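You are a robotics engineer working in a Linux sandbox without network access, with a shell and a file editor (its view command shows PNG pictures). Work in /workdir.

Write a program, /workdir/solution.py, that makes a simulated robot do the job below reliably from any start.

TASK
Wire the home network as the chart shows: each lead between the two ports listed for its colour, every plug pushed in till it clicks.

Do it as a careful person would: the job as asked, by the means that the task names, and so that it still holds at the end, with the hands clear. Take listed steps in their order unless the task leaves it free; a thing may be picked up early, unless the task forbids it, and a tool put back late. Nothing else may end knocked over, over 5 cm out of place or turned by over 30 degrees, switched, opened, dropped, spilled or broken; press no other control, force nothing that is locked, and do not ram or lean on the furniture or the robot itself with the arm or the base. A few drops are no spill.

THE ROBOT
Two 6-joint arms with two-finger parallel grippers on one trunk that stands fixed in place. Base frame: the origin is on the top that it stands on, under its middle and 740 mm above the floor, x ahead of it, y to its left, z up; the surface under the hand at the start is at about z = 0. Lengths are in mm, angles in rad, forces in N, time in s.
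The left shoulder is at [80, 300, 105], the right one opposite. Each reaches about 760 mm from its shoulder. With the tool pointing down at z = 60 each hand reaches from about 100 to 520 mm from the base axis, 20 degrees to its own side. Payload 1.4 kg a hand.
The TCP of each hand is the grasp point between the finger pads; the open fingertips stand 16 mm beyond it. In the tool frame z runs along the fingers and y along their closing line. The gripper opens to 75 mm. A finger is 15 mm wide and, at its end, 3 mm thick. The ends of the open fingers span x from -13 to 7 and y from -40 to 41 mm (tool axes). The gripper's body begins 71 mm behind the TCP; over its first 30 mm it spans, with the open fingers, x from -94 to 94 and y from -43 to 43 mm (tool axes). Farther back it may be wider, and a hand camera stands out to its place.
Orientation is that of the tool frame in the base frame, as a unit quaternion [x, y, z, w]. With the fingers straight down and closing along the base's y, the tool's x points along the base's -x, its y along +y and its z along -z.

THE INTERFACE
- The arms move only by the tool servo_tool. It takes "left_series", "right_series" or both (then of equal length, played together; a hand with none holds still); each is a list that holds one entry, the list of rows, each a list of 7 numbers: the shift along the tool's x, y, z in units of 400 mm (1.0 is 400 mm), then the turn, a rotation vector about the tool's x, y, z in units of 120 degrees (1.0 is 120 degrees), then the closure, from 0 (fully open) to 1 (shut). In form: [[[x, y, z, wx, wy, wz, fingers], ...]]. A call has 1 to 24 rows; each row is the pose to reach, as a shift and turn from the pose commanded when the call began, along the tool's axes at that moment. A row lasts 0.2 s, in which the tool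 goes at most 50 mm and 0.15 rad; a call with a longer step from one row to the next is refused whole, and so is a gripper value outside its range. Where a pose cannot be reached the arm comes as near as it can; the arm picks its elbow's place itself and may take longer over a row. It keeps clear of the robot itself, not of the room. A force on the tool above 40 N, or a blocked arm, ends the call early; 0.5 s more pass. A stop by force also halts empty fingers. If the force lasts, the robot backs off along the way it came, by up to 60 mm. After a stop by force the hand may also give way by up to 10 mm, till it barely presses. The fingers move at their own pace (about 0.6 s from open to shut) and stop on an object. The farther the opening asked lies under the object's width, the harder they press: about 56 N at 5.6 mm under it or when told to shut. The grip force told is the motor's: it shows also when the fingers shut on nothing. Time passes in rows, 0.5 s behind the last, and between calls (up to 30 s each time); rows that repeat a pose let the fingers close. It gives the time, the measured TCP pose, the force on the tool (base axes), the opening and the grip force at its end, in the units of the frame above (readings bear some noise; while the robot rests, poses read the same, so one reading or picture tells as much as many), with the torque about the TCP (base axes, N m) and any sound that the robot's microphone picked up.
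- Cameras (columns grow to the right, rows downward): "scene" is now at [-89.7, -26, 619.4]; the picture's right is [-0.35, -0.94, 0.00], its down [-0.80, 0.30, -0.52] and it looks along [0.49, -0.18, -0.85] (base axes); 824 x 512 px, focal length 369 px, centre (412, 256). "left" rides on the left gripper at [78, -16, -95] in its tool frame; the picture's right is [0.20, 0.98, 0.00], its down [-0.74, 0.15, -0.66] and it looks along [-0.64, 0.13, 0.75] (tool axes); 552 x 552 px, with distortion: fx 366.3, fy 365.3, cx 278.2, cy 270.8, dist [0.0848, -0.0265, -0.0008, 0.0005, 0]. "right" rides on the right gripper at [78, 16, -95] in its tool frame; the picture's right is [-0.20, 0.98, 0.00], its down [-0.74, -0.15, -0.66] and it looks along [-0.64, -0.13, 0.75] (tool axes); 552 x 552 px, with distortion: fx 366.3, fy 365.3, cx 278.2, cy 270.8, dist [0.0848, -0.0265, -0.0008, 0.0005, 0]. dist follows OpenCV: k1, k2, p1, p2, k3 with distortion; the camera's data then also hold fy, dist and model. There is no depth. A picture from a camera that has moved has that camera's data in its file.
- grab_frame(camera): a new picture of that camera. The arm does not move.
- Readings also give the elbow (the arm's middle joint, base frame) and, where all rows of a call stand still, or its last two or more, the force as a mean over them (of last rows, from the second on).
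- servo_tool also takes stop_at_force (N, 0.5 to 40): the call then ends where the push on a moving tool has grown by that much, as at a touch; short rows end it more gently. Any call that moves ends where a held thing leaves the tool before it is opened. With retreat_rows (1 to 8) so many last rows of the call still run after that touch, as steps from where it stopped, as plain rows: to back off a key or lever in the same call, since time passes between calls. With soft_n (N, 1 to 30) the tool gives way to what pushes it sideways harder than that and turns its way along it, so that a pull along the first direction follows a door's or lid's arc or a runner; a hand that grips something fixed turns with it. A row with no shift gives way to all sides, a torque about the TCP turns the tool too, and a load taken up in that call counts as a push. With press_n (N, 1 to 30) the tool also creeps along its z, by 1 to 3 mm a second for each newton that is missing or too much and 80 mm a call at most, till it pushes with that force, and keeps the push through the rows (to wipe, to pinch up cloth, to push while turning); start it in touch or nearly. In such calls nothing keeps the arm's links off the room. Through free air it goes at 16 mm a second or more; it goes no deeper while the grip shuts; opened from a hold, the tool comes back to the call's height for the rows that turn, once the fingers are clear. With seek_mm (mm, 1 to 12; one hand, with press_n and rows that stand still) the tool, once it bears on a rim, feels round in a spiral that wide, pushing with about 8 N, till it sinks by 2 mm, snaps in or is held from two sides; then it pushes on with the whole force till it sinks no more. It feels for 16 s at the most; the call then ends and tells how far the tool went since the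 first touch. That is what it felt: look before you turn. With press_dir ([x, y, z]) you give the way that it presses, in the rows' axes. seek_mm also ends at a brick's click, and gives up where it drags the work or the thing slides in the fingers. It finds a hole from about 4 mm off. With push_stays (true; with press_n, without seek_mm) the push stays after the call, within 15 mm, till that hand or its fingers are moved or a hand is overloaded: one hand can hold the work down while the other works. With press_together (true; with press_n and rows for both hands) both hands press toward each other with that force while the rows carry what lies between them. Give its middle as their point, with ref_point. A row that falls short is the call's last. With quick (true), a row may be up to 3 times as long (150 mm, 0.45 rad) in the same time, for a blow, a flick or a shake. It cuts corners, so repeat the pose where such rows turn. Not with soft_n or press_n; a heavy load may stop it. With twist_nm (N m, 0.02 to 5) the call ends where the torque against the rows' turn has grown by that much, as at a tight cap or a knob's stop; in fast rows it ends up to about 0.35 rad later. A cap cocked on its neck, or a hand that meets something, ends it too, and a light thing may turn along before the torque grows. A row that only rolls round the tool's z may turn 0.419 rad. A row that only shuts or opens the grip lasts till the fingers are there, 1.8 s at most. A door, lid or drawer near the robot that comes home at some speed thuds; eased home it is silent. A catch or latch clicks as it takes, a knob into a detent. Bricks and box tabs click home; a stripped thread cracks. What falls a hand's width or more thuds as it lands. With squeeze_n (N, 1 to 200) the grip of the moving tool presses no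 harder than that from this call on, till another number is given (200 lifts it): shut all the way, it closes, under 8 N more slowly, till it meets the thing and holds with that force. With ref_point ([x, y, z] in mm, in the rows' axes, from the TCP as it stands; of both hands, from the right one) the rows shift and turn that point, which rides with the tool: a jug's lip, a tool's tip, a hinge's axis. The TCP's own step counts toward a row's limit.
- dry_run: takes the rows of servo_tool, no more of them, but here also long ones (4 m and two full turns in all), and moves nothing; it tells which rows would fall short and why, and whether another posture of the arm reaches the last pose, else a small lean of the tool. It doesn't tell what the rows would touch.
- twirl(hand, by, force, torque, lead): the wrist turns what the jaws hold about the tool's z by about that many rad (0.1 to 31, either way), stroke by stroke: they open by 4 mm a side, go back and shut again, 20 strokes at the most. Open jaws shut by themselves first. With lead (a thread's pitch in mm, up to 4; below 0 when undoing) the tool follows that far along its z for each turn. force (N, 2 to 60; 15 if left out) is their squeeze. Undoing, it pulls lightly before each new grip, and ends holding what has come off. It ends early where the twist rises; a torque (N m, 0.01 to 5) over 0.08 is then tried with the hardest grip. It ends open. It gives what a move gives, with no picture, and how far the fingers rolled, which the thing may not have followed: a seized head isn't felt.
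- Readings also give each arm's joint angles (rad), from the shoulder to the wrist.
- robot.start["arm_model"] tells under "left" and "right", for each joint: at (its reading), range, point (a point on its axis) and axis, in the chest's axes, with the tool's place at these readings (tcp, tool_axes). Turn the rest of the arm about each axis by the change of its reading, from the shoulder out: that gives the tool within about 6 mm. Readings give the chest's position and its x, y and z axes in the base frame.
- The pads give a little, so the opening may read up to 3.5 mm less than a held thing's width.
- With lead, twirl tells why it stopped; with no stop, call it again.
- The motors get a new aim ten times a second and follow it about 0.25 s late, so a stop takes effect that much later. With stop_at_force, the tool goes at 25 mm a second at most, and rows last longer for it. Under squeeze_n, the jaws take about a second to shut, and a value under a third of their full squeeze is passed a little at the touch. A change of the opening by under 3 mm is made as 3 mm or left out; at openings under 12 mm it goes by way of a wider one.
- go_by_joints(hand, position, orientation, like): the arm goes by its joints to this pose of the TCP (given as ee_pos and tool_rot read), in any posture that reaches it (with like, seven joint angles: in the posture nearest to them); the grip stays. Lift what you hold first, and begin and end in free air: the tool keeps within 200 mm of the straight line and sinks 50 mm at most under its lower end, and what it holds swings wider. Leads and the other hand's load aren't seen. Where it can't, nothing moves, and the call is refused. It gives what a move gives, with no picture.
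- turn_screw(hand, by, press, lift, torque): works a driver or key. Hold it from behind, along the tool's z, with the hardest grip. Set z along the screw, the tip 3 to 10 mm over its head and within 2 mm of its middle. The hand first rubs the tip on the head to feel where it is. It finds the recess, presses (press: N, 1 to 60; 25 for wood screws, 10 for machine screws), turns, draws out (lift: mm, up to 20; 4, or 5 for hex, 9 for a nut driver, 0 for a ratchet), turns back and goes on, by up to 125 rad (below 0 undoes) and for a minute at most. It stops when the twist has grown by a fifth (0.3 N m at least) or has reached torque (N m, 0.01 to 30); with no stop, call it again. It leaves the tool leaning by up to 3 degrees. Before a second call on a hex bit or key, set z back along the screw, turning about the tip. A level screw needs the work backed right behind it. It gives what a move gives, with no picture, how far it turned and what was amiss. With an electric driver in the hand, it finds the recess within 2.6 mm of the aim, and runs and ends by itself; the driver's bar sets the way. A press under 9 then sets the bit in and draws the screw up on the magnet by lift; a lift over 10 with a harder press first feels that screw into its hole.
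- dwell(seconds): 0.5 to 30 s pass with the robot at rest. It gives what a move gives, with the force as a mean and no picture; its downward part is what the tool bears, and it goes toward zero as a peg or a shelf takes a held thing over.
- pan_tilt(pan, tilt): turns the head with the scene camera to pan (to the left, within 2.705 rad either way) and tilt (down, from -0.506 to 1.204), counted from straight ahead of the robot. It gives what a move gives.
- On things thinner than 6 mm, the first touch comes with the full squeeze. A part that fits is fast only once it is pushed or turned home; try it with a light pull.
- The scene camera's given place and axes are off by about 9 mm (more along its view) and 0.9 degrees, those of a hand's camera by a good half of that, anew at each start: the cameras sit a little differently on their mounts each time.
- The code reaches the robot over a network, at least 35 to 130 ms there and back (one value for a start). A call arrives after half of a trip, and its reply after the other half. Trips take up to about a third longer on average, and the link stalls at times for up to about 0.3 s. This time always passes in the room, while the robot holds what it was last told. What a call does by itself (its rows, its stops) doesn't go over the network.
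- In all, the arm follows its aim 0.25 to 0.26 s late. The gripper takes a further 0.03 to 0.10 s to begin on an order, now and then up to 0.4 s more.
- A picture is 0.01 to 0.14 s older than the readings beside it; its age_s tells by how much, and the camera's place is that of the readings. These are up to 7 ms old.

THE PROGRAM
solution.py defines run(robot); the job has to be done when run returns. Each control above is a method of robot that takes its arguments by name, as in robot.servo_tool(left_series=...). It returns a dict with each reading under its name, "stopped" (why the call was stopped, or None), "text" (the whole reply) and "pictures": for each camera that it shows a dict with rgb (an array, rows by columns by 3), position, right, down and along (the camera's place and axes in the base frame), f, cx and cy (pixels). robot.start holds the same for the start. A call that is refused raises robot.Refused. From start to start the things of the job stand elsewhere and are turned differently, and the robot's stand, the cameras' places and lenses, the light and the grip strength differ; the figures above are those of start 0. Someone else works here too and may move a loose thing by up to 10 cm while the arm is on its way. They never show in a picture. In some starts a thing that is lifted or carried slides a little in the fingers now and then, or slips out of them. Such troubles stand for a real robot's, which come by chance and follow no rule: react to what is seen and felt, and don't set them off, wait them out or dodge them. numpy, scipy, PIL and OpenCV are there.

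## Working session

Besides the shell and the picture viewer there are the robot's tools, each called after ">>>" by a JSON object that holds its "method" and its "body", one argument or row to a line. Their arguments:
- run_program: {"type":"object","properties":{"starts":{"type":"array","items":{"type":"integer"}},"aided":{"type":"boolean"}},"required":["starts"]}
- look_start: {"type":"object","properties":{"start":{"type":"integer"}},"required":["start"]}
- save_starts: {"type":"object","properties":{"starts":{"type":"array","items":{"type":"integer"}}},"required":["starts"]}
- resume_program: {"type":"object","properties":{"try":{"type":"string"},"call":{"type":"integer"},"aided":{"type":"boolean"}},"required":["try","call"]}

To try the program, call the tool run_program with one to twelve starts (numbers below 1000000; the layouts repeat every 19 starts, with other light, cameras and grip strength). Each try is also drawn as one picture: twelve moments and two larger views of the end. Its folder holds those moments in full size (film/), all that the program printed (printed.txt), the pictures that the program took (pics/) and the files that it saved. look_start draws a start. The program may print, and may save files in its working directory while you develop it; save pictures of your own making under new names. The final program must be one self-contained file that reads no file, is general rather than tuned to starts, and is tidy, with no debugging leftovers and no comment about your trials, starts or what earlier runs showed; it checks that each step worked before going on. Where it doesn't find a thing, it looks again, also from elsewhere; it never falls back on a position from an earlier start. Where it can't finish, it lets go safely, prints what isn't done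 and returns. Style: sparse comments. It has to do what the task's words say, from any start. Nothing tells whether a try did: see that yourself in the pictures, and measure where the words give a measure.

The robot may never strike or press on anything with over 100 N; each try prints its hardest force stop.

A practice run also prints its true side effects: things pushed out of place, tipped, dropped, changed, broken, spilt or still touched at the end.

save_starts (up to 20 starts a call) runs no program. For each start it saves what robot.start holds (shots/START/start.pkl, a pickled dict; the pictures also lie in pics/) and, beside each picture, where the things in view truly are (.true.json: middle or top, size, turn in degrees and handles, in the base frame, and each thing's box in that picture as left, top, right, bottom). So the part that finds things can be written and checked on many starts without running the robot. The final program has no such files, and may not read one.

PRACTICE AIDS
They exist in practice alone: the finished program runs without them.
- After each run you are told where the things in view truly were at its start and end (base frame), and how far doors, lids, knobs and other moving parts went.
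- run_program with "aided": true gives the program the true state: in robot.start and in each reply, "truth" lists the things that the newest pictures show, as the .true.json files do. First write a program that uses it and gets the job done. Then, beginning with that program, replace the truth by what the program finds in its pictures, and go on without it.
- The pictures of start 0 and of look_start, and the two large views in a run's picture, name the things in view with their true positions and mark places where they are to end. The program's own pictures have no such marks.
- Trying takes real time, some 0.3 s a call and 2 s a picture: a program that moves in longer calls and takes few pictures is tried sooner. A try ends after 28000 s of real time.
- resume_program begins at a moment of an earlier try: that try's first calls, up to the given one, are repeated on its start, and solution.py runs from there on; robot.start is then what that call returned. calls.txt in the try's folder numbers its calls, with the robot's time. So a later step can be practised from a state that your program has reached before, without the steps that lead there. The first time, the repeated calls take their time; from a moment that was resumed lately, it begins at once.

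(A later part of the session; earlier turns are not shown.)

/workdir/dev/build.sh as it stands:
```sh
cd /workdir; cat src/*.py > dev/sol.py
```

```bash
cd /workdir; cat src/e_kin.py src/f_arm.py src/e_cords.py
```

```text
# ---------------------------------------------------------------- kinematics

JOINTS = [0, 1, 3, 4, 5, 6]


class Chain:
    def __init__(self, model, chest):
        self.at = np.array(model["at"])[JOINTS]
        self.points = np.array(model["point"])[JOINTS] + chest
        self.axes = unit(np.array(model["axis"])[JOINTS])
        self.limits = np.array(model["range"])[JOINTS]
        self.tool = pose(Rotation.from_matrix(np.array(model["tool_axes"]).T).as_matrix(), model["tcp"] + chest)

    def forward(self, q):
        """The tool's pose and the Jacobian at the TCP."""
        T, axes, points = np.eye(4), [], []
        for axis, point, angle in zip(self.axes, self.points, q - self.at):
            axes.append(T[:3, :3] @ axis)
            points.append(carry(T, point))
            rot = cv2.Rodrigues(axis * angle)[0]
            T = T @ pose(rot, point - rot @ point)
        T = T @ self.tool
        axes = np.array(axes)
        return T, np.vstack([np.cross(axes, T[:3, 3] - np.array(points)).T, axes.T])

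    def inverse(self, T, q, zeros):
        """The joint angles for a pose, and how far they fall short of it."""
        scale = np.array([1, 1, 1, 60, 60, 60.0])
        for _ in range(50):
            now, J = self.forward(q + zeros)
            miss = scale * np.r_[T[:3, 3] - now[:3, 3], Rotation.from_matrix(T[:3, :3] @ now[:3, :3].T).as_rotvec()]
            if np.linalg.norm(miss) < 0.01:
                break
            J = J * scale[:, None]
            step = np.linalg.solve(J.T @ J + 20 * np.eye(6), J.T @ miss)
            J = J * (q != np.where(step < 0, *self.limits.T))
            step = np.linalg.solve(J.T @ J + 20 * np.eye(6), J.T @ miss)
            if np.abs(step).max() < 1e-5:
                break
            q = np.clip(q + step * min(1, 0.4 / np.abs(step).max()), *self.limits.T)
        return q, np.linalg.norm(miss)


# ---------------------------------------------------------------- an arm

# How far friction and weight hold each joint off its aim, and the joints' springs (N mm a rad).
LAG = np.array([6.5, 17, 16, 15, 15, 14]) * 1e-3
SAG = np.array([0, 2.5, 2.5, 0, 0, 0]) * 1e-3
SHAKE = LAG * [1, 1, -1, -1, 1, 1]
STIFFNESS = np.array([80, 80, 80, 11, 11, 11]) * 1e3
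OPEN = 75.0
DOWN = pose(np.diag([-1.0, 1.0, -1.0]))
# Spreads of the base's place, the joints' zeros, the tool's place and a part that changes from pose to pose.
DOUBT = np.r_[14, 8, 3, 0.005, 0.005, 0.025, [0.035] * 6, [1.0] * 3, [0.008] * 3, [1.3] * 3, [0.005] * 3]
PLAY = np.r_[[0.7] * 3, [0.003] * 3]
STRAIN = np.r_[[2.0] * 3, [0.008] * 3]
# Points of the hand, each with the distance that it must keep from the post under the shoulder.
HULL = np.array([(-25, 0, -52, 181), (96, 22, -108, 115), (-74, 0, -83, 123), (50, 0, -130, 127)])


class Mishap(Exception):
    """A step that did not work."""


def hand_pose(position, yaw=0.0, tilt=0.0):
    """The tool with its fingers leaning forward by tilt."""
    return shift(*position) @ turn(yaw, -tilt) @ DOWN


class Arm:
    """Moves the fingers to poses in the row frame, and learns from the ports where they truly are."""

    def __init__(self, robot, side, base, plugged):
        self.robot, self.side, self.base, self.plugged = robot, side, base, plugged
        self.chain = Chain(robot.start["arm_model"][side], np.array(robot.start["chest position"]))
        self.note(robot.start)
        self.aim, self.adrift = self.q.copy(), True
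        self.opening, self.clicked, self.stopped = OPEN, False, False
        self.held, self.colour = None, None
        self.told_mount = inv(self.chain.forward(self.q)[0]) @ View(robot.start["pictures"][side]).told
        self.mount = self.told_mount
        self.forget()

    def forget(self):
        self.error, self.doubt = np.zeros(24), np.diag(DOUBT ** 2)
        self.sighted_at = self.tool()

    def note(self, reply):
        self.width = reply[self.side + "_width"]
        q = np.array(reply[self.side + "_joint angles"])[JOINTS]
        T, J = self.chain.forward(q)
        miss = np.array(reply[self.side + "_ee_pos"]) - T[:3, 3]
        self.q = q + J[:3].T @ np.linalg.solve(J[:3] @ J[:3].T + 1e4 * np.eye(3), miss)

    def listen(self, reply):
        self.clicked |= any(sound in str(reply.get("heard")) for sound in ("snap", "click"))

    def tool(self, q=None, error=None):
        q, e = self.q if q is None else q, self.error if error is None else error
        return twist(e[:6]) @ self.base @ self.chain.forward(q + e[6:12])[0] @ twist(e[12:18] + e[18:])

    def joints(self, tool, near=None):
        """The readings at which the fingers are at this pose, and how far they fall short."""
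        e = self.error
        T = inv(twist(e[:6]) @ self.base) @ tool @ inv(twist(e[12:18] + e[18:]))
        return self.chain.inverse(T, self.q if near is None else near, e[6:12])

    def reaches(self, tool, spare=0.04):
        """Whether the arm can take this pose, with so much to spare in its joints and clear of the robot's posts."""
        q, short = self.joints(tool, self.chain.at)
        room = np.minimum(q - self.chain.limits[:, 0], self.chain.limits[:, 1] - q).min()
        x, y, z = carry(self.chain.forward(q)[0], HULL[:, :3] * (1, np.sign(self.told_mount[1, 3]), 1)).T
        shoulder = np.linalg.norm([x - 27, y - self.chain.points[0, 1], np.maximum(z - 73, 0)], axis=0)
        return short < 0.5 and room > spare and (np.minimum(shoulder, np.hypot(x + 12, y) + 56) > HULL[:, 3]).all()

    def rows(self, aims):
        origin, closure = inv(self.chain.forward(self.aim)[0]), float(np.clip(1 - self.opening / OPEN, 0, 1))
        units = [400] * 3 + [120 * DEG] * 3
        return [[*map(float, untwist(origin @ self.chain.forward(q)[0]) / units), closure] for q in aims]

    def align(self):
        """Tells the arm its aim outright. Rows count from that aim, which is not known after a call that fell short."""
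        T = self.chain.forward(self.aim)[0]
        with suppress(self.robot.Refused):
            reply = self.robot.go_by_joints(hand=self.side, position=T[:3, 3].tolist(), like=np.insert(self.aim, 2, 0).tolist(),
                                            orientation=Rotation.from_matrix(T[:3, :3]).as_quat().tolist())
            self.note(reply)
            self.listen(reply)
            self.adrift = bool(reply["stopped"])

    def play(self, aims):
        """Sends joint aims as rows, in as many calls as they need. False if a call was stopped."""
        while aims:
            if self.adrift:
                self.align()
            aims = self.spaced(aims)
            part, aims = aims[:24], aims[24:]
            try:
                reply = self.robot.servo_tool(**{self.side + "_series": [self.rows(part)]})
            except self.robot.Refused as refusal:
                raise Mishap("a move was refused") from refusal
            self.note(reply)
            self.listen(reply)
            self.aim = part[-1]
            if reply["stopped"] or "out of reach" in reply["text"]:
                self.aim, self.adrift = self.q.copy(), True
            if reply["stopped"]:
                self.stopped = True
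                return False
        return True

    def path(self, *legs):
        """Joint aims for straight legs, each a pose and its mm a row, leading each joint by what its friction takes.

        Gives the aims, and the angles that the joints should then have.
        """
        here, q = self.tool(), self.q
        lead = np.clip(self.aim - q + SAG, -LAG, LAG)
        aims, run = [], np.zeros(6)
        for target, pace in legs:
            way, spin = target[:3, 3] - here[:3, 3], untwist(inv(here) @ target)[3:]
            count = int(max(np.linalg.norm(way) / pace, np.linalg.norm(spin) / min(0.09, pace / 200))) + 1
            for k in np.arange(1, count + 1) / count:
                tool = shift(*k * way) @ here @ twist(np.r_[0, 0, 0, k * spin])
                step, short = self.joints(tool, q)
                if short > 0.5:
                    step, short = min((step, short), self.joints(tool, self.chain.at), key=lambda pair: pair[1])
                if short > (15 if k == 1 and target is legs[-1][0] else 40):
                    raise Mishap("out of reach")
                run = np.where(run * (step - q) < 0, 0, run) + step - q
                lead = np.where(np.abs(run) > 0.002, np.sign(run) * LAG, lead)
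                aims.append(np.clip(step + lead - SAG, *self.chain.limits.T))
                q = step
            here = target
        return aims, q

    def move(self, *targets, pace=30.0, rest=2, settle=False):
        """Goes through these poses. To settle, a fading shake lets the joints slip to the middle of their friction's band."""
        aims, q = self.path(*[(target, pace) for target in targets])
        if not settle:
            self.play(aims + aims[-1:] * rest)
            return
        shake = [q - SAG + SHAKE * a * (-1) ** k for k, a in enumerate(np.linspace(1.9, 0.7, 8))] + [q - SAG]
        if self.play(aims + shake) and np.linalg.norm((self.tool() - self.tool(q))[:3, 3]) > 3.5:
            self.adrift = True
            self.play(shake)

    def bearing(self, q, wrench):
        """How far the aims lie off the angles q for the held plug to press with this force and torque at its nose."""
        T, J = self.chain.forward(q + self.error[6:12])
        nose = T[:3, :3] @ self.held[:3]
        force, torque = nose[:, :3] @ wrench[:3], nose[:, :3] @ wrench[3:]
        return J.T @ np.r_[force, np.cross(nose[:, 3], force) + torque] / STIFFNESS

    def spaced(self, aims):
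        """The aims with more between them where a row would be too long."""
        out, last = [], self.aim
        for q in aims:
            d = untwist(inv(self.chain.forward(last)[0]) @ self.chain.forward(q)[0])
            count = int(max(np.linalg.norm(d[:3]) / 45, np.linalg.norm(d[3:]) / 0.135)) + 1
            out += [last + (q - last) * (k + 1) / count for k in range(count)]
            last = q
        return out

    def grip(self, opening, rows=3):
        self.opening = opening
        self.play([self.aim] * rows)

    def picture(self):
        reply = self.robot.grab_frame(camera=self.side)
        self.listen(reply)
        view = View(reply["pictures"][self.side])
        view.T = self.tool() @ self.mount
        hide_fingers(view, self.mount, self.width)
        balance(view)
        return view

    def look(self, learn=True):
        """A picture from the hand, placed by the ports where they show."""
        view = self.picture()
        view.behind_hand = view.hidden.copy()
        for port, colour in self.plugged.items():
            hide_plug(view, colour, seat(port, shape_of(colour).nose[0]))
        clear = view.hidden.copy()
        if self.held is not None:
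            hide_plug(view, self.colour, self.tool() @ self.held)
        view.placed = self.sight(view, learn)
        view.hidden = clear
        return view

    def expect(self):
        """How the errors show in the tool's pose, and the spread of that pose."""
        here = self.tool()
        keep = np.r_[np.ones(18), [np.exp(-np.linalg.norm(here[:3, 3] - self.sighted_at[:3, 3]) / 120)] * 6]
        self.error = self.error * keep
        self.doubt = self.doubt * np.outer(keep, keep) + np.diag((1 - keep ** 2) * DOUBT ** 2)
        self.sighted_at = here = self.tool()
        H = np.array([untwist(inv(here) @ self.tool(error=self.error + 1e-5 * e)) / 1e-5 for e in np.eye(24)]).T
        return H, H @ self.doubt @ H.T + np.diag(PLAY ** 2)

    def sight(self, view, learn=True, start=None):
        """Sets the view's pose by the ports that it shows, and learns from that unless the arm is strained."""
        H, spread = self.expect()
        view.T = self.tool() @ self.mount
        loose = spread if learn else spread + np.diag(STRAIN ** 2)
        T, info, ports, cases = fit_row(view, view.T if start is None else start, view.T, loose, inv(self.mount),
                                        [4, 3, 2, 1.5], 13 if start is None else 4)
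        if ports.sum() < max(8, 0.45 * len(ports)) or ports.sum() + cases.sum() < 24:
            return False
        if learn:
            gain = self.doubt @ H.T @ np.linalg.inv(spread)
            self.error = self.error + gain @ untwist(inv(self.tool()) @ T @ inv(self.mount))
            self.doubt = self.doubt - gain @ (spread - np.linalg.inv(info)) @ gain.T
        view.T = T
        return True


# ---------------------------------------------------------------- cords in a picture

CORD = 5.5
STEP = 6.0
GRID = np.moveaxis(np.mgrid[-400:30:2, -530:381:2, 3:4][..., 0], 0, -1).astype(float)
# The way that each lead's colour lies off the table's (degrees), which blur does not change.
TINTS = {"red": -1, "orange": -32, "yellow": -63, "green": -140, "teal": -171, "blue": 125, "purple": 50, "pink": 4}


def leg_length(colour):
    """From a nose to the bend in the middle of the lead."""
    return 165.0 if colour in ("red", "yellow", "black") else 205.0


def lead_maps(view, points):
    """How much each lead shows at each of these points."""
    uv = view.project(points)
    r, g, b = np.moveaxis(sample(view.rgb, uv) * view.gain / TABLE_COLOUR, -1, 0)
    tint = np.arctan2(b - g, r - g)
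    # White lies the same way as orange.
    strong = ramp(np.hypot(b - g, r - g) - 0.3 * np.maximum(np.cos(tint + 0.5), 0) ** 12, 0.1, 0.26)
    maps = {colour: strong * ramp(np.abs(wrap(tint - way * DEG)), 0.36, 0.2) for colour, way in TINTS.items()}
    maps["black"] = ramp(sample(view.shade, uv), 0.8, 0.6) * (1 - strong)
    return {colour: np.float32(shown * view.shows(uv) * (points[..., 0] < -6)) for colour, shown in maps.items()}


def on_grid(values, points):
    return sample(values, (points[..., 1::-1] - GRID[0, 0, 1::-1]) / 2)


def trace(maps, colour, starts, length):
    """The smooth line that runs most on a lead, from one of these (x, y, heading). It may pass under other leads."""
    own = cv2.GaussianBlur(maps[colour], (0, 0), 0.8)
    lead = np.maximum(own, 0.25 * np.max([maps[other] for other in TINTS], 0)) - 0.3
    lines, ways, scores = starts[:, None, :2], starts[:, 2], np.zeros(len(starts))
    bends, best = np.array([-45, -32, -20, -11, -4, 0, 4, 11, 20, 32, 45]) * DEG, (0.0, lines[0])
    for _ in range(round(length / STEP)):
        ways = ways[:, None] + bends
        steps = STEP * np.dstack([np.cos(ways), np.sin(ways)])
        ends = lines[:, -1:] + steps
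        new = (np.linalg.norm(ends[:, :, None] - lines[:, None, :-3], axis=-1) > 5).all(-1)
        scores = scores[:, None] + np.where(new, on_grid(lead, ends) + on_grid(lead, ends - steps / 2), -0.6) - 2 * bends ** 2
        order = np.argsort(-scores, axis=None)
        cells = np.round(np.dstack([ends / 3, wrap(ways) / 0.3])).reshape(-1, 3)[order] @ (1e5, 1e2, 1)
        i, j = np.divmod(order[np.sort(np.unique(cells, return_index=True)[1])[:400]], len(bends))
        lines, ways, scores = np.hstack([lines[i], ends[i, j, None]]), ways[i, j], scores[i, j]
        best = max(best, (scores[0], lines[0]), key=lambda pair: pair[0])
    return np.insert(best[1], 2, CORD / 2, axis=1)


def cord_shift(view, colour, points):
    """How far off these points of a cord it is seen to lie, or None."""
    moves = np.mgrid[-20:21, -20:21, :1].reshape(3, -1).T
    like = like_lead(colour, tones(view, view.project(points + moves[:, None]))).reshape(41, 41, -1)
    like = cv2.GaussianBlur(np.float32(like @ np.hanning(len(points) + 2)[1:-1]), (0, 0), 1.5).ravel() * 2 / (len(points) + 1)
    k = np.argmax(like - 0.012 * np.linalg.norm(moves, axis=1))
    return moves[k] if like[k] > 0.35 else None
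```

```bash
cd /workdir; cat src/d_plugs.py src/c_fingers.py
```

```text
# ---------------------------------------------------------------- plugs in a picture

TABLE_COLOUR = np.array([130, 163, 188], np.float32)
# Each lead's hue, how far it may be off (degrees), and its least saturation.
HUES = {
    "red": (0, 13, 0.45), "orange": (28, 12, 0.42), "yellow": (54, 14, 0.38), "green": (135, 25, 0.35),
    "teal": (182, 14, 0.48), "blue": (219, 16, 0.56), "purple": (272, 24, 0.33), "pink": (326, 21, 0.17),
}


class Shape:
    """A plug's nose and body, each as length, width and height, and its length with the boot."""

    def __init__(self, nose, body, length):
        self.nose, self.body, self.length = np.array(nose), np.array(body), length
        self.back = -nose[0] - body[0]
        self.nose_box = np.array([[-nose[0], -nose[1] / 2, -nose[2] / 2], [0, nose[1] / 2, nose[2] / 2]])
        self.body_box = np.array([[self.back, -body[1] / 2, -body[2] / 2], [-nose[0], body[1] / 2, body[2] / 2]])
        self.boot_box = np.array([[-length - 20, -4.0, -3.6], [self.back - 0.5, 4.0, 3.6]])
        self.rest = body[2] / 2


NETWORK = Shape((13.0, 11.7, 8.0), (23.6, 14.0, 12.0), 49.0)
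USB = Shape((8.1, 11.8, 4.5), (23.7, 15.8, 8.9), 45.0)
NOSE, BODY, GLEAM = range(3)
LYING = (4, 4, 2.5, 0.06, 0.04, 0.15)
FINE = (4, 3, 2, 1.5)


def shape_of(colour):
    return USB if colour == "black" else NETWORK


def ramp(value, low, high):
    return np.clip((value - low) / (high - low), 0, 1)


def balance(view):
    """Finds the gains that give the table its known colour, and each pixel's brightness against its surroundings."""
    v, u = np.mgrid[10:view.size[1]:8, 10:view.size[0]:8].reshape(2, -1)
    spot = view.on_plane(np.c_[u, v], 0)
    rgb = view.rgb[v, u]
    ratio = rgb[:, 2] / (rgb[:, 0] + 1)
    table = ((spot[:, 0] < -5) & (spot[:, 0] > -400) & (spot[:, 1] > -500) & (spot[:, 1] < 420) & (view.hidden[v, u] == 0)
             & (ratio > 1.12) & (ratio < 2.1) & (rgb[:, 1] > 55))
    view.gain = TABLE_COLOUR / np.median(rgb[table], 0) if table.sum() > 30 else np.ones(3, np.float32)
    light = np.minimum(view.rgb[..., 2] * view.gain[2], 195).astype(np.float32)
    size = 71 if view.on_hand else 17
    around = cv2.morphologyEx(cv2.blur(light, (3, 3)), cv2.MORPH_CLOSE, np.ones((size, size), np.uint8))
    view.shade = (light / (around + 1)).astype(np.float32)


def tones(view, uv):
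    """Hue, saturation, brightness and shade, with the table's colour as the standard."""
    full = 253 * view.gain.min()
    rgb = np.minimum(sample(view.rgb, uv) * view.gain, full).astype(np.float32)
    # Glaring pink has more red than the picture holds.
    rgb[..., 0] += np.clip(2 * (rgb[..., 2] - rgb[..., 1]), 0, 45) * ramp(rgb[..., 0] / full, 0.97, 0.995)
    hsv = cv2.cvtColor(rgb.reshape(1, -1, 3), cv2.COLOR_RGB2HSV).reshape(rgb.shape)
    return (*np.moveaxis(hsv, -1, 0), sample(view.shade, uv))


def like_lead(colour, tone, shaded=False):
    """How much a tone is that of a lead. In the shade, the table's light shifts the hues that are far from its own."""
    hue, saturation, value, shade = tone
    if colour == "black":
        return ramp(shade, 0.6, 0.46) * ramp(saturation * value, 32, 22) * ramp(value, 125, 100)
    middle, spread, least = HUES[colour]
    if shaded:
        spread = np.clip(0.42 * abs((middle - 25) % 360 - 180), spread, 2.6 * spread)
    off = np.abs((hue - middle + 180) % 360 - 180)
    return ramp(off, spread + 3, spread - 3) * ramp(saturation, least - 0.06, least + 0.06) * ramp(value, 30, 50)


def like_nose(tone):
    _, saturation, value, _ = tone
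    return ramp(saturation, 0.27, 0.17) * ramp(value, 100, 140) * (1 - like_lead("pink", tone))


def behind(points, eye, box):
    with np.errstate(divide="ignore", invalid="ignore"):
        a, b = (box[:, None] - points) / (eye - points)
    return np.maximum(np.minimum(a, b).max(1), 0) < np.maximum(a, b).min(1)


def box_outline(box, eye, radius, kind):
    """The silhouette of a box with rounded edges, seen from eye."""
    o = Outline()
    low, high = box[0] + radius, box[1] - radius
    for a in range(3):
        b, c = (a + 1) % 3, (a + 2) % 3
        for sb in (-1, 1):
            for sc in (-1, 1):
                start = low.copy()
                start[b], start[c] = (high if sb > 0 else low)[b], (high if sc > 0 else low)[c]
                if ((eye - start)[b] * sb > 0) == ((eye - start)[c] * sc > 0):
                    continue
                out = unit(np.cross(np.eye(3)[a], eye - start))
                out *= np.sign(out[b] * sb + out[c] * sc)
                span = np.eye(3)[a] * (high - low)
                o.line(start + radius * out, start + radius * out + span, out, kind, 10 if a == 0 else 8 if a == 1 else 5)
    return o.array()


def plug_outline(shape, T):
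    eye = inv(T)[:3, 3]
    body = box_outline(shape.body_box, eye, 1.0, BODY)
    body = body[~behind(body[:, :3], eye, shape.boot_box)]
    if shape is NETWORK:
        nose = box_outline(shape.nose_box, eye, 0.0, NOSE)
        latch = (body[:, 0] > -shape.nose[0] - 1.5) & (np.abs(body[:, 1]) < 3) & (body[:, 2] > 0)
        return np.vstack([nose[~behind(nose[:, :3], eye, shape.body_box + [[-0.5], [0.5]])], body[~latch]])
    # A black side that is seen at a low angle mirrors the table, and the top's rear edge gleams.
    _, wide, high = shape.body_box[1]
    low = (np.abs(body[:, 3]) > 0.9) & (body[:, 2] < 0) & (abs(eye[1]) < 0.4 * np.linalg.norm(eye))
    body[low, 2], body[low, 10] = high - 1.2, 0.9
    gleam = Outline()
    gleam.line((shape.back + 0.4, -wide, high - 0.2), (shape.back + 0.4, wide, high - 0.2), (1, 0, 1), GLEAM, 8, 0.7)
    return np.vstack([body, gleam.array()]) if eye[0] < shape.back else body


def plug_response(colour):
    def respond(view, uv, kind):
        rgb = sample(view.rgb, uv) * view.gain
        if colour == "black":
            light = np.log(rgb.mean(-1) + 20)
            ridge = smooth(light) - np.maximum(np.roll(smooth(light), 5, 1), np.roll(smooth(light), -5, 1))
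            dark = np.roll(smooth(light), 4, 1) < np.percentile(light, 15) + 0.35
            return np.where((kind == BODY)[:, None], slope(light) * dark / 0.025, ridge / 0.04)
        change = slope(rgb)
        tone = tones(view, uv)
        lead, nose = like_lead(colour, tone, True), like_nose(tone)
        body = np.linalg.norm(change, axis=-1) * (smooth(np.roll(lead, 4, 1) * (1 - np.roll(lead, -4, 1))) > 0.25)
        tip = -change.sum(-1) / 1.7 * (smooth(np.roll(nose, 4, 1)) > 0.25)
        return np.where((kind == BODY)[:, None], body, tip) / 6

    return respond


def smooth(values):
    return gaussian_filter1d(values, 1.5, axis=1, mode="nearest")


def fit_plug(view, colour, start, prior, sigma, reaches, search=0):
    """Refines a plug's pose in the view's frame. Gives the pose, its information and which edge points fit."""
    shape, respond, back = shape_of(colour), plug_response(colour), inv(view.T)
    T = back @ start
    if search:
        T = best_shift(view, T, plug_outline(shape, T), respond, search)
    T, info, _, good = fit_outline(view, T, lambda T: plug_outline(shape, T), respond, back @ prior, sigma, reaches,
                                   shift(-22))
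    return view.T @ T, info, good


def grounded(view, colour, plug, floor=0.0):
    """One picture tells a plug's distance poorly. Where it seems to be about on the table or under it, it is on it."""
    rest = floor + shape_of(colour).rest
    if middle_of(plug)[2] > rest + 1.5:
        return plug
    nose, rear = view.on_plane(view.project(carry(plug, [(-4, 0, 0), (-40, 0, 0)])), rest)
    return shift(*view.on_plane(view.project(middle_of(plug)), rest)[0]) @ turn(np.arctan2(*(nose - rear)[1::-1])) @ shift(22)


def fit_lying(view, colour, plug):
    """Fits a loose plug near this pose. Cords may prop up its rear, its nose or all of it, or tip it over."""
    shape = shape_of(colour)
    plug, _, good = fit_plug(view, colour, plug, plug, LYING, (6,) + FINE, 18)
    best = (1.15 * good.sum(), plug, good)
    lies = [(0, 6, 0), (10, 2.5, 0), (20, 6, 0), (10, 8, 0), (-10, 3, 0), (30, 9, 0), (0, 13, 0)]
    lies += [(0, 4, 45), (0, 4, -45)] + [(0, 4, 90)] * (shape is USB)
    for pitch, rise, roll in lies if good.sum() < 0.8 * len(good) else []:
        middle = view.on_plane(view.project(middle_of(plug)), shape.rest + rise)[0]
        T = shift(*middle) @ turn(heading(plug), pitch * DEG, roll * DEG) @ shift(22)
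        T, _, good = fit_plug(view, colour, T, T, LYING, (6,) + FINE, 24)
        best = max(best, (good.sum() / (1.1 if roll else 1), T @ turn(0, 0, -roll * DEG), good), key=lambda fit: fit[0])
    return grounded(view, colour, best[1]), best[2]


def plug_probes(shape):
    """Spots in and around a lying plug: its body, boot and nose, and the space beside them and ahead."""
    def grid(xs, ys, z):
        return np.array([(x, y, z) for x in xs for y in ys], float)

    nose, wide = shape.nose[0], shape.body[1] / 2
    return [grid(np.linspace(shape.back + 2, -nose - 2, 5), (2.2 - wide, 0, wide - 2.2), 1),
            grid(np.linspace(-shape.length - 3, shape.back - 4, 5), (0,), 0),
            grid(np.linspace(-0.55 * nose, -1.5, 3), (-3, 0, 3), 1.5),
            grid(np.linspace(shape.back + 2, -2, 6), (-wide - 4.5, wide + 4.5), 0),
            grid(shape.back - np.array([7, 10, 13]), (-7, 7), 0),
            grid((5, 8, 11), (-2, 0, 2), 0)]


def plug_scores(view, colour, spots):
    """How much a plug seems to lie at each of these (x, y, z, yaw) of its nose."""
    means = []
    c, s = np.cos(spots[:, 3:]), np.sin(spots[:, 3:])
    for k, p in enumerate(plug_probes(shape_of(colour))):
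        points = spots[:, None, :3] + np.dstack([c * p[:, 0] - s * p[:, 1], s * p[:, 0] + c * p[:, 1], 0 * c + p[:, 2]])
        uv = view.project(points)
        tone, seen = tones(view, uv), view.shows(uv)
        lead, white = like_lead(colour, tone), like_nose(tone) * (colour != "black")
        like = lead if k < 2 else white if k == 2 else 1 - np.maximum(lead, 0.6 * white)
        if colour == "black" and k:
            eye = view.T[:3, 3]
            seen &= (points[..., 0] - eye[0]) * eye[2] / (eye[2] - points[..., 2]) + eye[0] < -3
        means.append(np.where(seen, like, 0.3 if k < 3 else 0.8).mean(1) * (k != 1 or points[..., 0].max(1) < -4))
    body, boot, nose, beside, neck, ahead = means
    if colour == "black":
        return body ** 2 * (0.05 + 0.95 * boot) * (0.2 + 0.8 * beside) * (0.4 + 0.6 * neck) * (0.2 + 0.8 * ahead ** 2)
    return body * (0.1 + 0.9 * nose) * (0.55 + 0.45 * boot) * (0.25 + 0.75 * beside) * (0.7 + 0.3 * neck) * (0.7 + 0.3 * ahead)


def find_plugs(view, colour, area, thorough):
    """The plugs of a colour that lie in an area (x from, x to, y from, y to), each with its score."""
    shape, least = shape_of(colour), (0.45 if colour == "black" else 0.22) * (0.65 if thorough else 1)
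    x, y = np.meshgrid(np.arange(area[0], min(area[1], -4), 1.5), np.arange(area[2], area[3], 1.5), indexing="ij")
    if min(x.shape) < 3:
        return []
    uv = view.project(np.dstack([x, y, 0 * x + shape.rest]))
    lead = (like_lead(colour, tones(view, uv)) * view.shows(uv)).astype(np.float32)
    thick = cv2.GaussianBlur(lead, (0, 0), 3.5)
    rough = []
    for _ in range(24 if thorough else 12):
        _, top, _, (j, i) = cv2.minMaxLoc(thick)
        if top < 0.42:
            break
        cv2.circle(thick, (j, i), 7, 0, -1)
        best = np.array([x[i, j], y[i, j], 0.0])
        for steps in [(np.arange(-6, 7, 3), np.arange(-6, 7, 3), np.arange(-180, 180, 12) * DEG),
                      (np.arange(-2, 3), np.arange(-2, 3), np.arange(-9, 10, 3) * DEG)]:
            trials = best + np.array(np.meshgrid(*steps)).reshape(3, -1).T
            reach = shape.nose[0] + shape.body[0] / 2
            spots = np.c_[trials[:, 0] + reach * np.cos(trials[:, 2]), trials[:, 1] + reach * np.sin(trials[:, 2]),
                          np.full(len(trials), shape.rest), trials[:, 2]]
            scores = plug_scores(view, colour, spots)
            near = scores >= 0.98 * scores.max()
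            k = scores.argmax()
            near &= np.abs(trials[:, 2] - trials[k, 2]) < 0.4
            best, spot = trials[near].mean(0), spots[near].mean(0)
        if scores[k] > least and spot[0] < 8 and (shape is NETWORK or best[0] < -14):
            rough.append((scores[k], shift(*spot[:3]) @ turn(spot[3])))
    if not view.on_hand:
        return distinct([(score / 2, T) for score, T in rough], 11)
    found = []
    for score, T in distinct(rough, 2):
        fitted, _, good = fit_plug(view, colour, T, T, LYING, FINE, 5)
        sure = ramp(good.sum() / max(len(good), 36), 0.35, 0.75)
        found.append((score ** 0.5 * (0.2 + 0.8 * sure), fitted if sure > 0.3 else T))
        if thorough and sure < 0.9 and len(found) < 10:
            fitted, good = fit_lying(view, colour, T)
            score = plug_scores(view, colour, np.array([[*fitted[:3, 3], heading(fitted)]]))[0]
            found.append((score ** 0.5 * ramp(good.sum() / max(len(good), 36), 0.25, 0.72), fitted))
    return distinct(found, 11)


def distinct(found, gap):
    kept = []
    for score, T in sorted(found, key=lambda pair: -pair[0]):
        if all(np.linalg.norm(middle_of(T) - middle_of(other)) > gap for _, other in kept):
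            kept.append((score, T))
    return kept


def grid_on(plug, xs, ys, z):
    x, y = np.meshgrid(xs, ys, indexing="ij")
    return carry(plug, np.dstack([x, y, 0 * x + z]))


def latch_up(view, plug):
    """Above 1 where a latch shows on top, as a bump in the body's front edge and as a short bar behind that."""
    x, y = np.arange(-32, -5, 0.25), np.arange(-6, 6.1, 0.25)
    rgb = np.log(sample(view.rgb, view.project(grid_on(plug, x, y, NETWORK.rest))) + 20)
    light = rgb.max(-1)
    paling = gaussian_filter1d(gaussian_filter1d(rgb.min(-1) - light / 2, 2, axis=0, order=1), 2, axis=1)
    weight = np.maximum(paling, 0) ** 3 * (np.abs(x + 13) < 3.5)[:, None] + 1e-15
    front = x @ weight / weight.sum(0)
    ridge = (gaussian_filter1d(light, 2, axis=0) - gaussian_filter1d(light, 8, axis=0))[np.abs(x + 24.2) < 2.2]
    middles = np.array([-0.75, -0.25, 0.25, 0.75])[:, None]
    inner, outer = np.abs(y - middles) < 1.4, np.abs(np.abs(y - middles) - 3.7) < 0.7
    contrast = inner / inner.sum(1)[:, None] - outer / outer.sum(1)[:, None]
    return np.clip((contrast @ front).max() / 0.55, 0, 2) + min(np.abs(contrast @ ridge.T).max() / 0.07, 2)


def latch_aside(view, plug):
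    """Above 0 where the latch's long edge shows on a face that is seen askance."""
    x, y = np.arange(-34, -13, 0.25), np.arange(-6, 6.1, 0.2)
    light = np.log(sample(view.rgb, view.project(grid_on(plug, x, y, NETWORK.rest))).max(-1) + 20)
    step = light[np.abs(x + 19) < 4.2].mean(0) - light[np.abs(x + 30.5) < 3.6].mean(0)
    ridge = gaussian_filter1d(step, 1.5) - gaussian_filter1d(step, 6)
    return min(np.abs(ridge[np.abs(y) < 3.5]).max() / 0.015, 3) - 1


def shortfall(view, colour, port):
    """How far the plug in a port is from home: 0 if that cannot be made out, None if no plug is there."""
    shape = shape_of(colour)
    starts = [seat(port, shape.nose[0] - short) for short in (0, 3, 6)]
    fits = [fit_plug(view, colour, T, T, (4, 0.7, 0.5, 0.01, 0.02, 0.03), FINE) for T in starts]
    plug, _, good = max(fits, key=lambda fit: fit[2].sum())
    uv = view.project(carry(plug, plug_probes(shape)[0]))
    if (view.shows(uv) & (like_lead(colour, tones(view, uv)) < 0.3)).mean() > 0.75:
        return None
    return shape.nose[0] - plug[0, 3] if good.sum() > 18 else 0.0


def heading(plug):
    return np.arctan2(plug[1, 0], plug[0, 0])


def middle_of(plug):
    return carry(plug, (-22, 0, 0))


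def seat(port, depth):
    """A plug's pose at this depth in a port."""
    return shift(depth, PORTS[port], PORT_Z + 0.4)


def corners(box):
    return np.array([(x, y, z) for x in box[:, 0] for y in box[:, 1] for z in box[:, 2]])


def hide_plug(view, colour, plug):
    shape = shape_of(colour)
    for box in (shape.body_box, shape.boot_box):
        view.hide(carry(inv(view.T) @ plug, corners(box)))


def clutter(view, points, colours):
    """Whether a lead of these colours shows at each of these points."""
    uv = view.project(points)
    tone = tones(view, uv)
    like = [like_nose(tone) if colour == "white" else like_lead(colour, tone) for colour in colours]
    return (np.max(like, 0) > 0.5) & view.shows(uv)


def disc(radius):
    return cv2.getStructuringElement(cv2.MORPH_ELLIPSE, (2 * radius + 1,) * 2)


# ---------------------------------------------------------------- the fingers in the hand's picture

def finger_points(side, width, points):
    """Tool-frame points from (x, distance outward of the pad, z)."""
    return np.array([(x, side * (width / 2 + t), z) for x, t, z in points], float)


def finger_outline(width):
    o = Outline()
    for s in (-1, 1):
        near, far, knee, root, corner, ridge, top = finger_points(s, width, [
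            (5, 0, 16), (-5, 0, 16), (-16, 0, 4.6), (-45.7, 0, -38), (5, 2.8, 16), (7.1, 6.4, -13.1), (7.6, 19.3, -45)])
        o.line(near, far, (0, 0, 1), 0, 6)
        o.line(far, knee, (-1, 0, 0), 0, 8)
        o.line(knee, root, (-1, 0, 0), 0, 10)
        o.line(near, corner, (1, 0, 1), 0, 4)
        o.line(corner, ridge, (0, s, 0), 0, 10)
        o.line(ridge, top, (0, s, 0), 0, 10)
    return o.array()


def finger_response(view, uv, kind):
    return slope(np.log(sample(view.rgb, uv).max(-1) + 25)) / 0.05


def fit_mount(view, width, told):
    """The camera's pose in the tool frame, by the open fingers, and the share of edges that fit."""
    edges = finger_outline(width)
    dv, du = np.gradient(cv2.GaussianBlur(np.log(view.rgb.max(-1) + 25), (0, 0), 1.5))
    gradient = np.dstack([du, dv])
    moves = np.mgrid[-44:45, -44:45].reshape(2, -1).T
    best = (-np.inf, None)
    for depth in range(-15, 16, 3):
        T = shift(0, 0, depth) @ inv(told)
        uv, normal = across(view, T, edges)
        score = np.tanh(10 * (sample(gradient, uv + moves[:, None]) * normal).sum(-1)).sum(1)
        if score.max() > best[0]:
            best = (score.max(), shift(*moves[score.argmax()] * T[2, 3] / view.focal) @ T)
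    T, _, edges, good = fit_outline(view, best[1], lambda T: edges, finger_response, inv(told),
                                    [6, 6, 6, 0.01, 0.01, 0.01], [6, 4, 3, 2, 1.5], told)
    return inv(T), good.mean()


def hide_fingers(view, mount, width, both=True):
    """Marks what the hand hides. Of a thing between the fingers, only the camera's side is hidden."""
    view.hidden[:] = 0
    view.hidden[:100] = 1
    lower = [(5, 0.2, 16), (-5, 0.2, 16), (5, 2.8, 16), (-5, 2.8, 16), (-16, 0.2, 4.6)]
    middle = [(7.1, 0.9, -13.1), (7.1, 6.4, -13.1), (-28.3, 0, -13.1), (-28.3, 4, -13.1)]
    upper = [(8, 1.5, -45), (7.6, 19.3, -45), (-50, 0, -45), (-50, 15, -45)]
    root = [(10, 0, -71), (10, 28, -71), (-60, 0, -71), (-60, 28, -71)]
    for s in (-1, 1) if both else (np.sign(mount[1, 3]),):
        for part in (lower + middle, middle + upper, upper + root):
            view.hide(carry(inv(mount), finger_points(s, width, part)))
```

```bash
cd /workdir/dev; cat tc.py; cat har.py; cat ed.py; cat x36.py; ls
```

```text
# python3 tc.py cols RUN[:from[:to[:step]]]... : traces on the overviews
from view import *
import view,time
from sol import *
cols=int(sys.argv[1]);ims=[];lab=[];s=1500/cols/GRID.shape[1]
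for a in sys.argv[2:]:
    run,*r=a.split(':');run=run if '_' in run else os.environ.get('R','037')+'_start'+run;L=log(run);r=list(map(int,r))+[0,99999,1][len(r):]
    head=next(e[2]['T'] for e in L if e[0]=='note' and e[1]=='scene')
    ins=[]
    for l in open(glob.glob(f'/workdir/runs/{run}*')[0]+'/trace.txt'):
        w=l.split()
        if w[2]=='rock' and 'snap' in l: ins.append((int(w[0]),w[4]+' '+w[5]))
    for k in [k for k in range(r[0],min(r[1],len(L))) if L[k][0]=='grab_frame' and L[k][1]['camera']=='scene'][::r[2]]:
        v=View(pic(run,k));v.T=head;balance(v);uv=v.project(GRID).astype(np.float32)
        im=cv2.resize(np.clip(cv2.remap(v.rgb,uv,None,cv2.INTER_CUBIC),0,255)[::-1,::-1,::-1].astype(np.uint8),None,fx=s,fy=s)
        t=time.time();maps=lead_maps(v,GRID);o=''
        for c in CHART:
            ports={p for n,p in ins if n<k and p in CHART[c]}
            if len(ports)==2: continue
            P=[T for _,T in find_plugs(v,c,TABLE,False)][:1]
            if not ports and not P: continue
            st=np.array([(-28,PORTS[list(ports)[0]]+dy,np.pi) for dy in range(-20,21,2)]) if ports else np.array([(*carry(P[0],(-45,dy,0))[:2],heading(P[0])+np.pi) for dy in range(-6,7,2)])
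            line=trace(maps,c,st,2*leg_length(c)-45);o+=' %s%s:%d'%(c[:3],'*'*len(ports),len(line)*STEP)
            p=np.round((GRID[-1,-1,1::-1]-line[:,::-1])/2*s).astype(int)
            for q in p[::2]: cv2.circle(im,tuple(q),1,(255,255,255),-1)
            cv2.circle(im,tuple(p[0]),4,(0,0,0),1);cv2.circle(im,tuple(p[-1]),4,(0,0,0),1)
        print(run[9:],k,o,'%.1fs'%(time.time()-t));ims.append(im);lab.append(f'{run[9:]}:{k}')
    view._c.clear()
tile(ims,cols,labels=lab)
"""dev harness: logs calls of the skills."""
import sys,functools,pickle,time
sys.path.insert(0,'/workdir/dev')
import sol
from sol import *
from trace_ import Proxy,Handover
R=[None];OUT=[None];depth=[0]
def f6(T): return np.r_[T[:3,3],angles(T)/DEG]
def short(a):
    if isinstance(a,np.ndarray):
        if a.shape==(4,4): return '<'+' '.join('%.1f'%v for v in f6(a)[:3])+' | '+' '.join('%.0f'%v for v in f6(a)[3:])+'>'
        if a.dtype==bool: return f'{a.sum()}/{len(a)}'
        if a.size<10: return '['+' '.join('%.2f'%v for v in a.ravel())+']'
        return '.'
    if a is ANYWHERE: return 'ANY'
    if isinstance(a,(list,tuple)): return '('+','.join(short(x) for x in a[:6])+')'
    if isinstance(a,dict): return '{'+','.join(f'{short(k)}:{short(v)}' for k,v in a.items())+'}'
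    if isinstance(a,Arm): return a.side[0].upper()
    if isinstance(a,(float,np.floating)): return '%.2f'%a
    if isinstance(a,(str,int,bool,np.bool_,np.integer)) or a is None: return str(a)
    return '.'
_t=[0]
def CLOCK(t):
    _t[0]=(t or {}).get('clock',_t[0]);return _t[0]
def say(*a):
    r=R[0];t=getattr(r,'last',None) if 'last' in r.__dict__ else None
    print('%4d %4.0f'%(r.n-1,CLOCK(t)),' '*depth[0],*a,file=OUT[0],flush=True)
def watch(owner,name,enter=True,after=None,args=True):
    f=getattr(owner,name)
    @functools.wraps(f)
    def g(*a,**k):
        s=name+(' '+' '.join(short(x) for x in a if short(x)!='.') if args else '')
        if enter: say(s)
        depth[0]+=1
        try: r=f(*a,**k)
        except Mishap as e:
            depth[0]-=1;say(name,'MISHAP',e);raise
        depth[0]-=1
        x=after(r,*a,**k) if after else ''
        if x is not None and (not enter or r is not None or x): say((name if enter else s),'->',short(r),x)
        return r
    setattr(owner,name,g)
def fit_note(r,view,colour,*a,**k):
    R[0].put(('plug',getattr(view,'k',0),dict(T=view.T,P=r[0],colour=colour)))
def after_play(r,a,aims):
    reply=R[0].last;t=reply['text']
    if not r: return 'STOP '+str(reply['stopped'])[:150]
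    if 'out of reach' in t: return 'SHORT '+t[max(0,t.find('short')-80):][:200].replace('\n',' ')
    if reply.get('heard') and reply['heard']!='snap': return 'heard '+str(reply['heard'])
def after_look(v,arm,learn=True):
    R[0].put(('note',v.k,dict(T=v.T,mount=arm.mount,width=arm.width,side=arm.side,placed=v.placed,held=arm.held,tool=arm.tool())))
    return None if v.placed else 'NOT PLACED'
def after_picture(v,arm): v.k=R[0].n-1
def start(robot,**k):
    R[0]=robot=Proxy(robot,**k);OUT[0]=open('trace.txt','w')
    watch(Arm,'play',False,after_play,False);watch(sol,'fit_plug',False,fit_note,False)
    watch(Surroundings,'fingers',False,lambda r,s,*a:'COVERED' if s.covered else '',False)
    watch(Arm,'look',False,after_look);watch(Arm,'picture',False,after_picture);watch(Arm,'align',False,lambda r,a:'REFUSED' if a.adrift else '')
    watch(Hand,'shut',False,lambda r,a:'w %.1f'%a.width)
    held=lambda r,a,*x,**k:'held '+short(turn(0,-TILT)@DOWN@shift(-5,0,-16)@a.held) if a.held is not None else ''
    watch(Hand,'pick');watch(Hand,'refit',False,held);watch(sol,'latch_up',False,None,False);watch(Job,'latch_side');watch(Hand,'flank');watch(Hand,'descend',False,lambda r,*a:None if r else 'LANDED',False)
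    for n in('lay','plug_in','push_home','roll'): watch(Hand,n)
    watch(Hand,'rock',False,lambda r,a,*x,**k:str(np.round((a.aim-a.q)[3]*1000))+' snap'*a.clicked)
    watch(Hand,'offset',False);watch(sol,'shortfall',False,lambda r,v,*a:'k=%d'%v.k)
    for n in('locate','move_plug','clear','plug_end','turn_over','inspect','mend','put_down'): watch(Job,n)
    def seen(r,job): robot.put(('note','scene',dict(T=job.head,k=robot.n-1,base=job.base)));return 'k=%d'%(robot.n-2)
    watch(Job,'overview',False,seen);watch(Job,'landing',False)
    for n in EXTRA: watch(*n)
    return robot
EXTRA=[]
def main(robot,act=None,**k):
    robot=start(robot,**k);job=None
    try:
        job=Job(robot)
        try: (act or Job.run)(job)
        except Handover:
            print('TIME LIMIT')
            for h in job.hands:
                if h.held is not None: h.let_go(h.width+10)
        job.overview()
    finally:
        if job: print('plugged',len(job.plugged),'failures',{k:v for k,v in job.failures.items() if v},'cpu %.0f'%time.process_time(),'clock %.0f'%_t[0])
def sub(path,old,new,count=1):
    path='/workdir/'+path
    s=open(path).read()
    assert s.count(old)>=1,(path,old)
    assert count!=1 or s.count(old)==1,(path,old,s.count(old))
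    open(path,'w').write(s.replace(old,new))
def between(path,a,b,new):
    path='/workdir/'+path
    s=open(path).read()
    i=s.index(a);j=s.index(b,i+1) if b else len(s)
    open(path,'w').write(s[:i]+new+s[j:])
import sys,pickle,time
sys.path.insert(0,'/workdir/dev')
from sol import *
def run(robot):
    rng=np.random.default_rng(0);out=[];st=robot.start
    for side in('right','left'):
        ch=Chain(st['arm_model'][side],np.array(st['chest position']));q0=np.array(st[side+'_joint angles'])[JOINTS];T0=ch.forward(q0)[0];s=1 if side=='left' else -1
        n=0
        while n<(1500 if s<0 else 500):
            P=hand_pose((rng.uniform(60,340),s*rng.uniform(-60,480),rng.choice([15,15,15,45,80,110])),rng.uniform(-130,130)*DEG,rng.choice([8,14,30,30])*DEG)
            q,short=ch.inverse(P,ch.at,np.zeros(6))
            if short>0.5 or np.minimum(q-ch.limits[:,0],ch.limits[:,1]-q).min()<0.03: continue
            n+=1
            up=shift(0,0,140-P[2,3])@P
            rows=[[*map(float,untwist(inv(T0)@T)/([400]*3+[120*DEG]*3)),0.0] for T in (P,)]
            try: r=robot.dry_run(**{side+'_series':[rows]})
            except robot.Refused as e: r={'text':'REFUSED '+str(e)}
            if n<8: print(np.round(P[:3,3]),r)
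            out.append((side,P,q,r['text']))
        pickle.dump((out,st['arm_model'],st['chest position']),open('dry.pkl','wb'))
__pycache__
an1.py
an10.py
an11.py
an12.py
an13.py
an14.py
an15.py
an16.py
an17.py
an18.py
an2.py
an20.py
an21.py
an22.py
an23.py
an24.py
an25.py
an26.py
an3.pkl
an3.py
an31.py
an32.py
an33.py
an36.py
an36b.py
an37.py
an4.py
an40.py
an5.py
an6.py
an7.py
an8.py
an9.py
ba.pkl
ba.py
ba2.py
base.py
build.sh
cal.py
cal2.py
cam.py
cu.py
cv.py
e1.py
e2.py
ed.py
exp.py
exp2.py
exp3.py
fb.py
fin.py
fing.py
first.py
har.py
hov.py
hv.py
ins.py
la.py
latch.py
mis.sh
mk.py
mk_c.py
mont.py
ov.py
ov2.py
pl.py
pv.py
reach.py
rect.py
rm2.py
rows.pkl
rp.py
rs.py
sc.py
seat_t.py
sh.py
sheet.py
sheet2.py
side_t.py
sol.py
sol034.py
sol037.py
src_old1
src_old8
st_a.pkl
st_b.pkl
st_c.pkl
state.pkl
su.py
sur.py
t1.py
t2.py
t3.py
t4.py
tc.py
tr.sh
trace_.py
tz.py
view.py
vk.py
x30.py
x31.py
x32.py
x35.py
x36.py
```

```bash
cd /workdir/dev; sh build.sh; cd /workdir/dev; sed -i 's/line\[:,::-1\]/line[:,1::-1]/' tc.py; python3 tc.py 3 58:620:630 58:1880:1890 59:3000:3130:9 69:2200:2210 71:1840:2000:9 72:1400:1470:9 74:1900:1920 75:2000:2100:9 66:2300:2340:9; cat trace_.py; cat view.py
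```

```text
58 625  red:294 yel:294 gre:234 ora:372 blu:372 pin:372 pur:372 tea:126 bla:294 4.8s
58 1882  red:294 yel:294 gre*:246 ora:372 blu:372 pin*:372 tea:126 bla:294 4.3s
59 3065  red:294 yel:126 ora:372 blu*:366 bla*:294 2.6s
69 2202  red:294 yel:294 ora:372 blu:372 pin*:372 tea*:372 bla*:294 4.0s
71 1848  red:294 yel:294 ora:372 1.0s
72 1426  red:294 yel:294 gre:372 ora:372 blu:372 pin:372 tea:126 bla:294 3.2s
74 1912  red:294 yel:294 ora:324 1.3s
75 2040  red:294 yel:294 ora*:342 1.3s
66 2332  red:294 yel:294 1.0s
import pickle,time,sys,glob,numpy as np
np.set_printoptions(precision=2,suppress=True,linewidth=220)
class Handover(BaseException): pass
def entries(run):
    for name in sorted(glob.glob(sorted(glob.glob(f'/workdir/runs/{run}*'),key=len)[0]+'/log*.pkl')):
        f=open(name,'rb')
        try:
            while 1: yield pickle.load(f)
        except (EOFError,pickle.UnpicklingError): pass
def unpack(r):
    import cv2
    if r.get('pictures'): r={**r,'pictures':{c:{**p,'rgb':cv2.imdecode(p['rgb'],1) if p['rgb'].ndim<3 else p['rgb']} for c,p in r['pictures'].items()}}
    return r
class Proxy:
    """replay=(run,n): the first n calls are answered from that run's log; stop=True raises Handover after them."""
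    def __init__(s,robot,replay=None,stop=False,out='log00.pkl',limit=2000):
        s.limit=limit;s.part=0
        s._r=robot; s.Refused=robot.Refused if robot else ZeroDivisionError; s.calls=0; s.n=0; s.upto=0; s.stop=stop; s.off=0
        if replay:
            s.src=entries(replay[0]); s.start=next(s.src)[2]; s.upto=replay[1]
        else: s.start=robot.start
        s.f=open(out,'wb'); s.put(('start',None,s.start))
    def put(s,e):
        pickle.dump(e,s.f); s.f.flush(); s.n+=1
        if s.f.tell()>36e6: s.part+=1;s.f=open('log%02d.pkl'%s.part,'wb')
    def __getattr__(s,name):
        def call(**kw):
            if s.calls<s.upto:
                e=next(s.src)
                while e[0] in('plug','note'): e=next(s.src)
                if e[0]!=name: raise SystemExit(f'REPLAY DIVERGED at call {s.calls+1}: {e[0]} vs {name}')
                if e[1]!=kw and not s.off: s.off=1; print('REPLAY ARGS DIFFER at call',s.calls+1)
                s.calls+=1; s.put(e)
                if 'refused' in e[2]: raise s.Refused(e[2]['refused'])
                s.last=unpack(e[2]); return s.last
            if s.stop:
                s.stop=False; print('HANDOVER'); raise Handover()
            s.calls+=1
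            try: r=getattr(s._r,name)(**kw)
            except s.Refused as x: s.put((name,kw,{'refused':str(x)})); raise
            s.last=r
            rr=dict(r)
            if r.get('clock',0)>s.limit: s.limit=1e9;raise Handover()
            if rr.get('pictures'):
                import cv2
                rr['pictures']={c:{**p,'rgb':cv2.imencode('.png',p['rgb'],[cv2.IMWRITE_PNG_COMPRESSION,1])[1]} for c,p in r['pictures'].items()}
            s.put((name,kw,rr))
            return r
        return call
import cv2,numpy as np,sys,glob,pickle
import os
_c={}
def log(run):
    if run not in _c:
        from trace_ import entries
        _c[run]=list(entries(run))
    return _c[run]
def pic(run,k,cam=None):
    P=log(run)[k][2]['pictures']
    p=P[cam] if cam else list(P.values())[0]
    if p['rgb'].ndim<3: p={**p,'rgb':cv2.imdecode(p['rgb'],1)}
    return p
def img(run,k,cam=None):
    im=pic(run,k,cam)['rgb'][:,:,::-1]
    return np.ascontiguousarray(im[::-1,::-1] if im.shape[0]==552 else im)
def crop(im,x,y,w,h,s):
    return cv2.resize(im[y:y+h,x:x+w],None,fx=s,fy=s,interpolation=cv2.INTER_CUBIC)
def tile(ims,cols,out='/workdir/v/m.png',labels=None):
    H=max(i.shape[0] for i in ims);W=max(i.shape[1] for i in ims)
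    ims=[cv2.copyMakeBorder(i,0,H-i.shape[0],0,W-i.shape[1],0) for i in ims]
    if labels:
        for i,l in zip(ims,labels): cv2.putText(i,str(l),(5,20),0,0.6,(0,255,255),2)
    while len(ims)%cols: ims.append(np.zeros_like(ims[0]))
    cv2.imwrite(out,np.vstack([np.hstack(ims[i:i+cols]) for i in range(0,len(ims),cols)]))
if __name__=='__main__':
    run=sys.argv[1];cols=int(sys.argv[2]);sc=float(sys.argv[3]);ks=[]
    for a in sys.argv[4:]:
        if '-' in a: lo,hi=map(int,a.split('-')); ks+=[k for k in range(lo,min(hi+1,len(log(run)))) if log(run)[k][2].get('pictures')]
        else: ks.append(int(a))
    ims=[img(run,k) for k in ks]
    ims=[cv2.resize(i,None,fx=sc*552/i.shape[1],fy=sc*552/i.shape[1],interpolation=cv2.INTER_AREA) for i in ims]
    tile(ims,cols,labels=ks)
```

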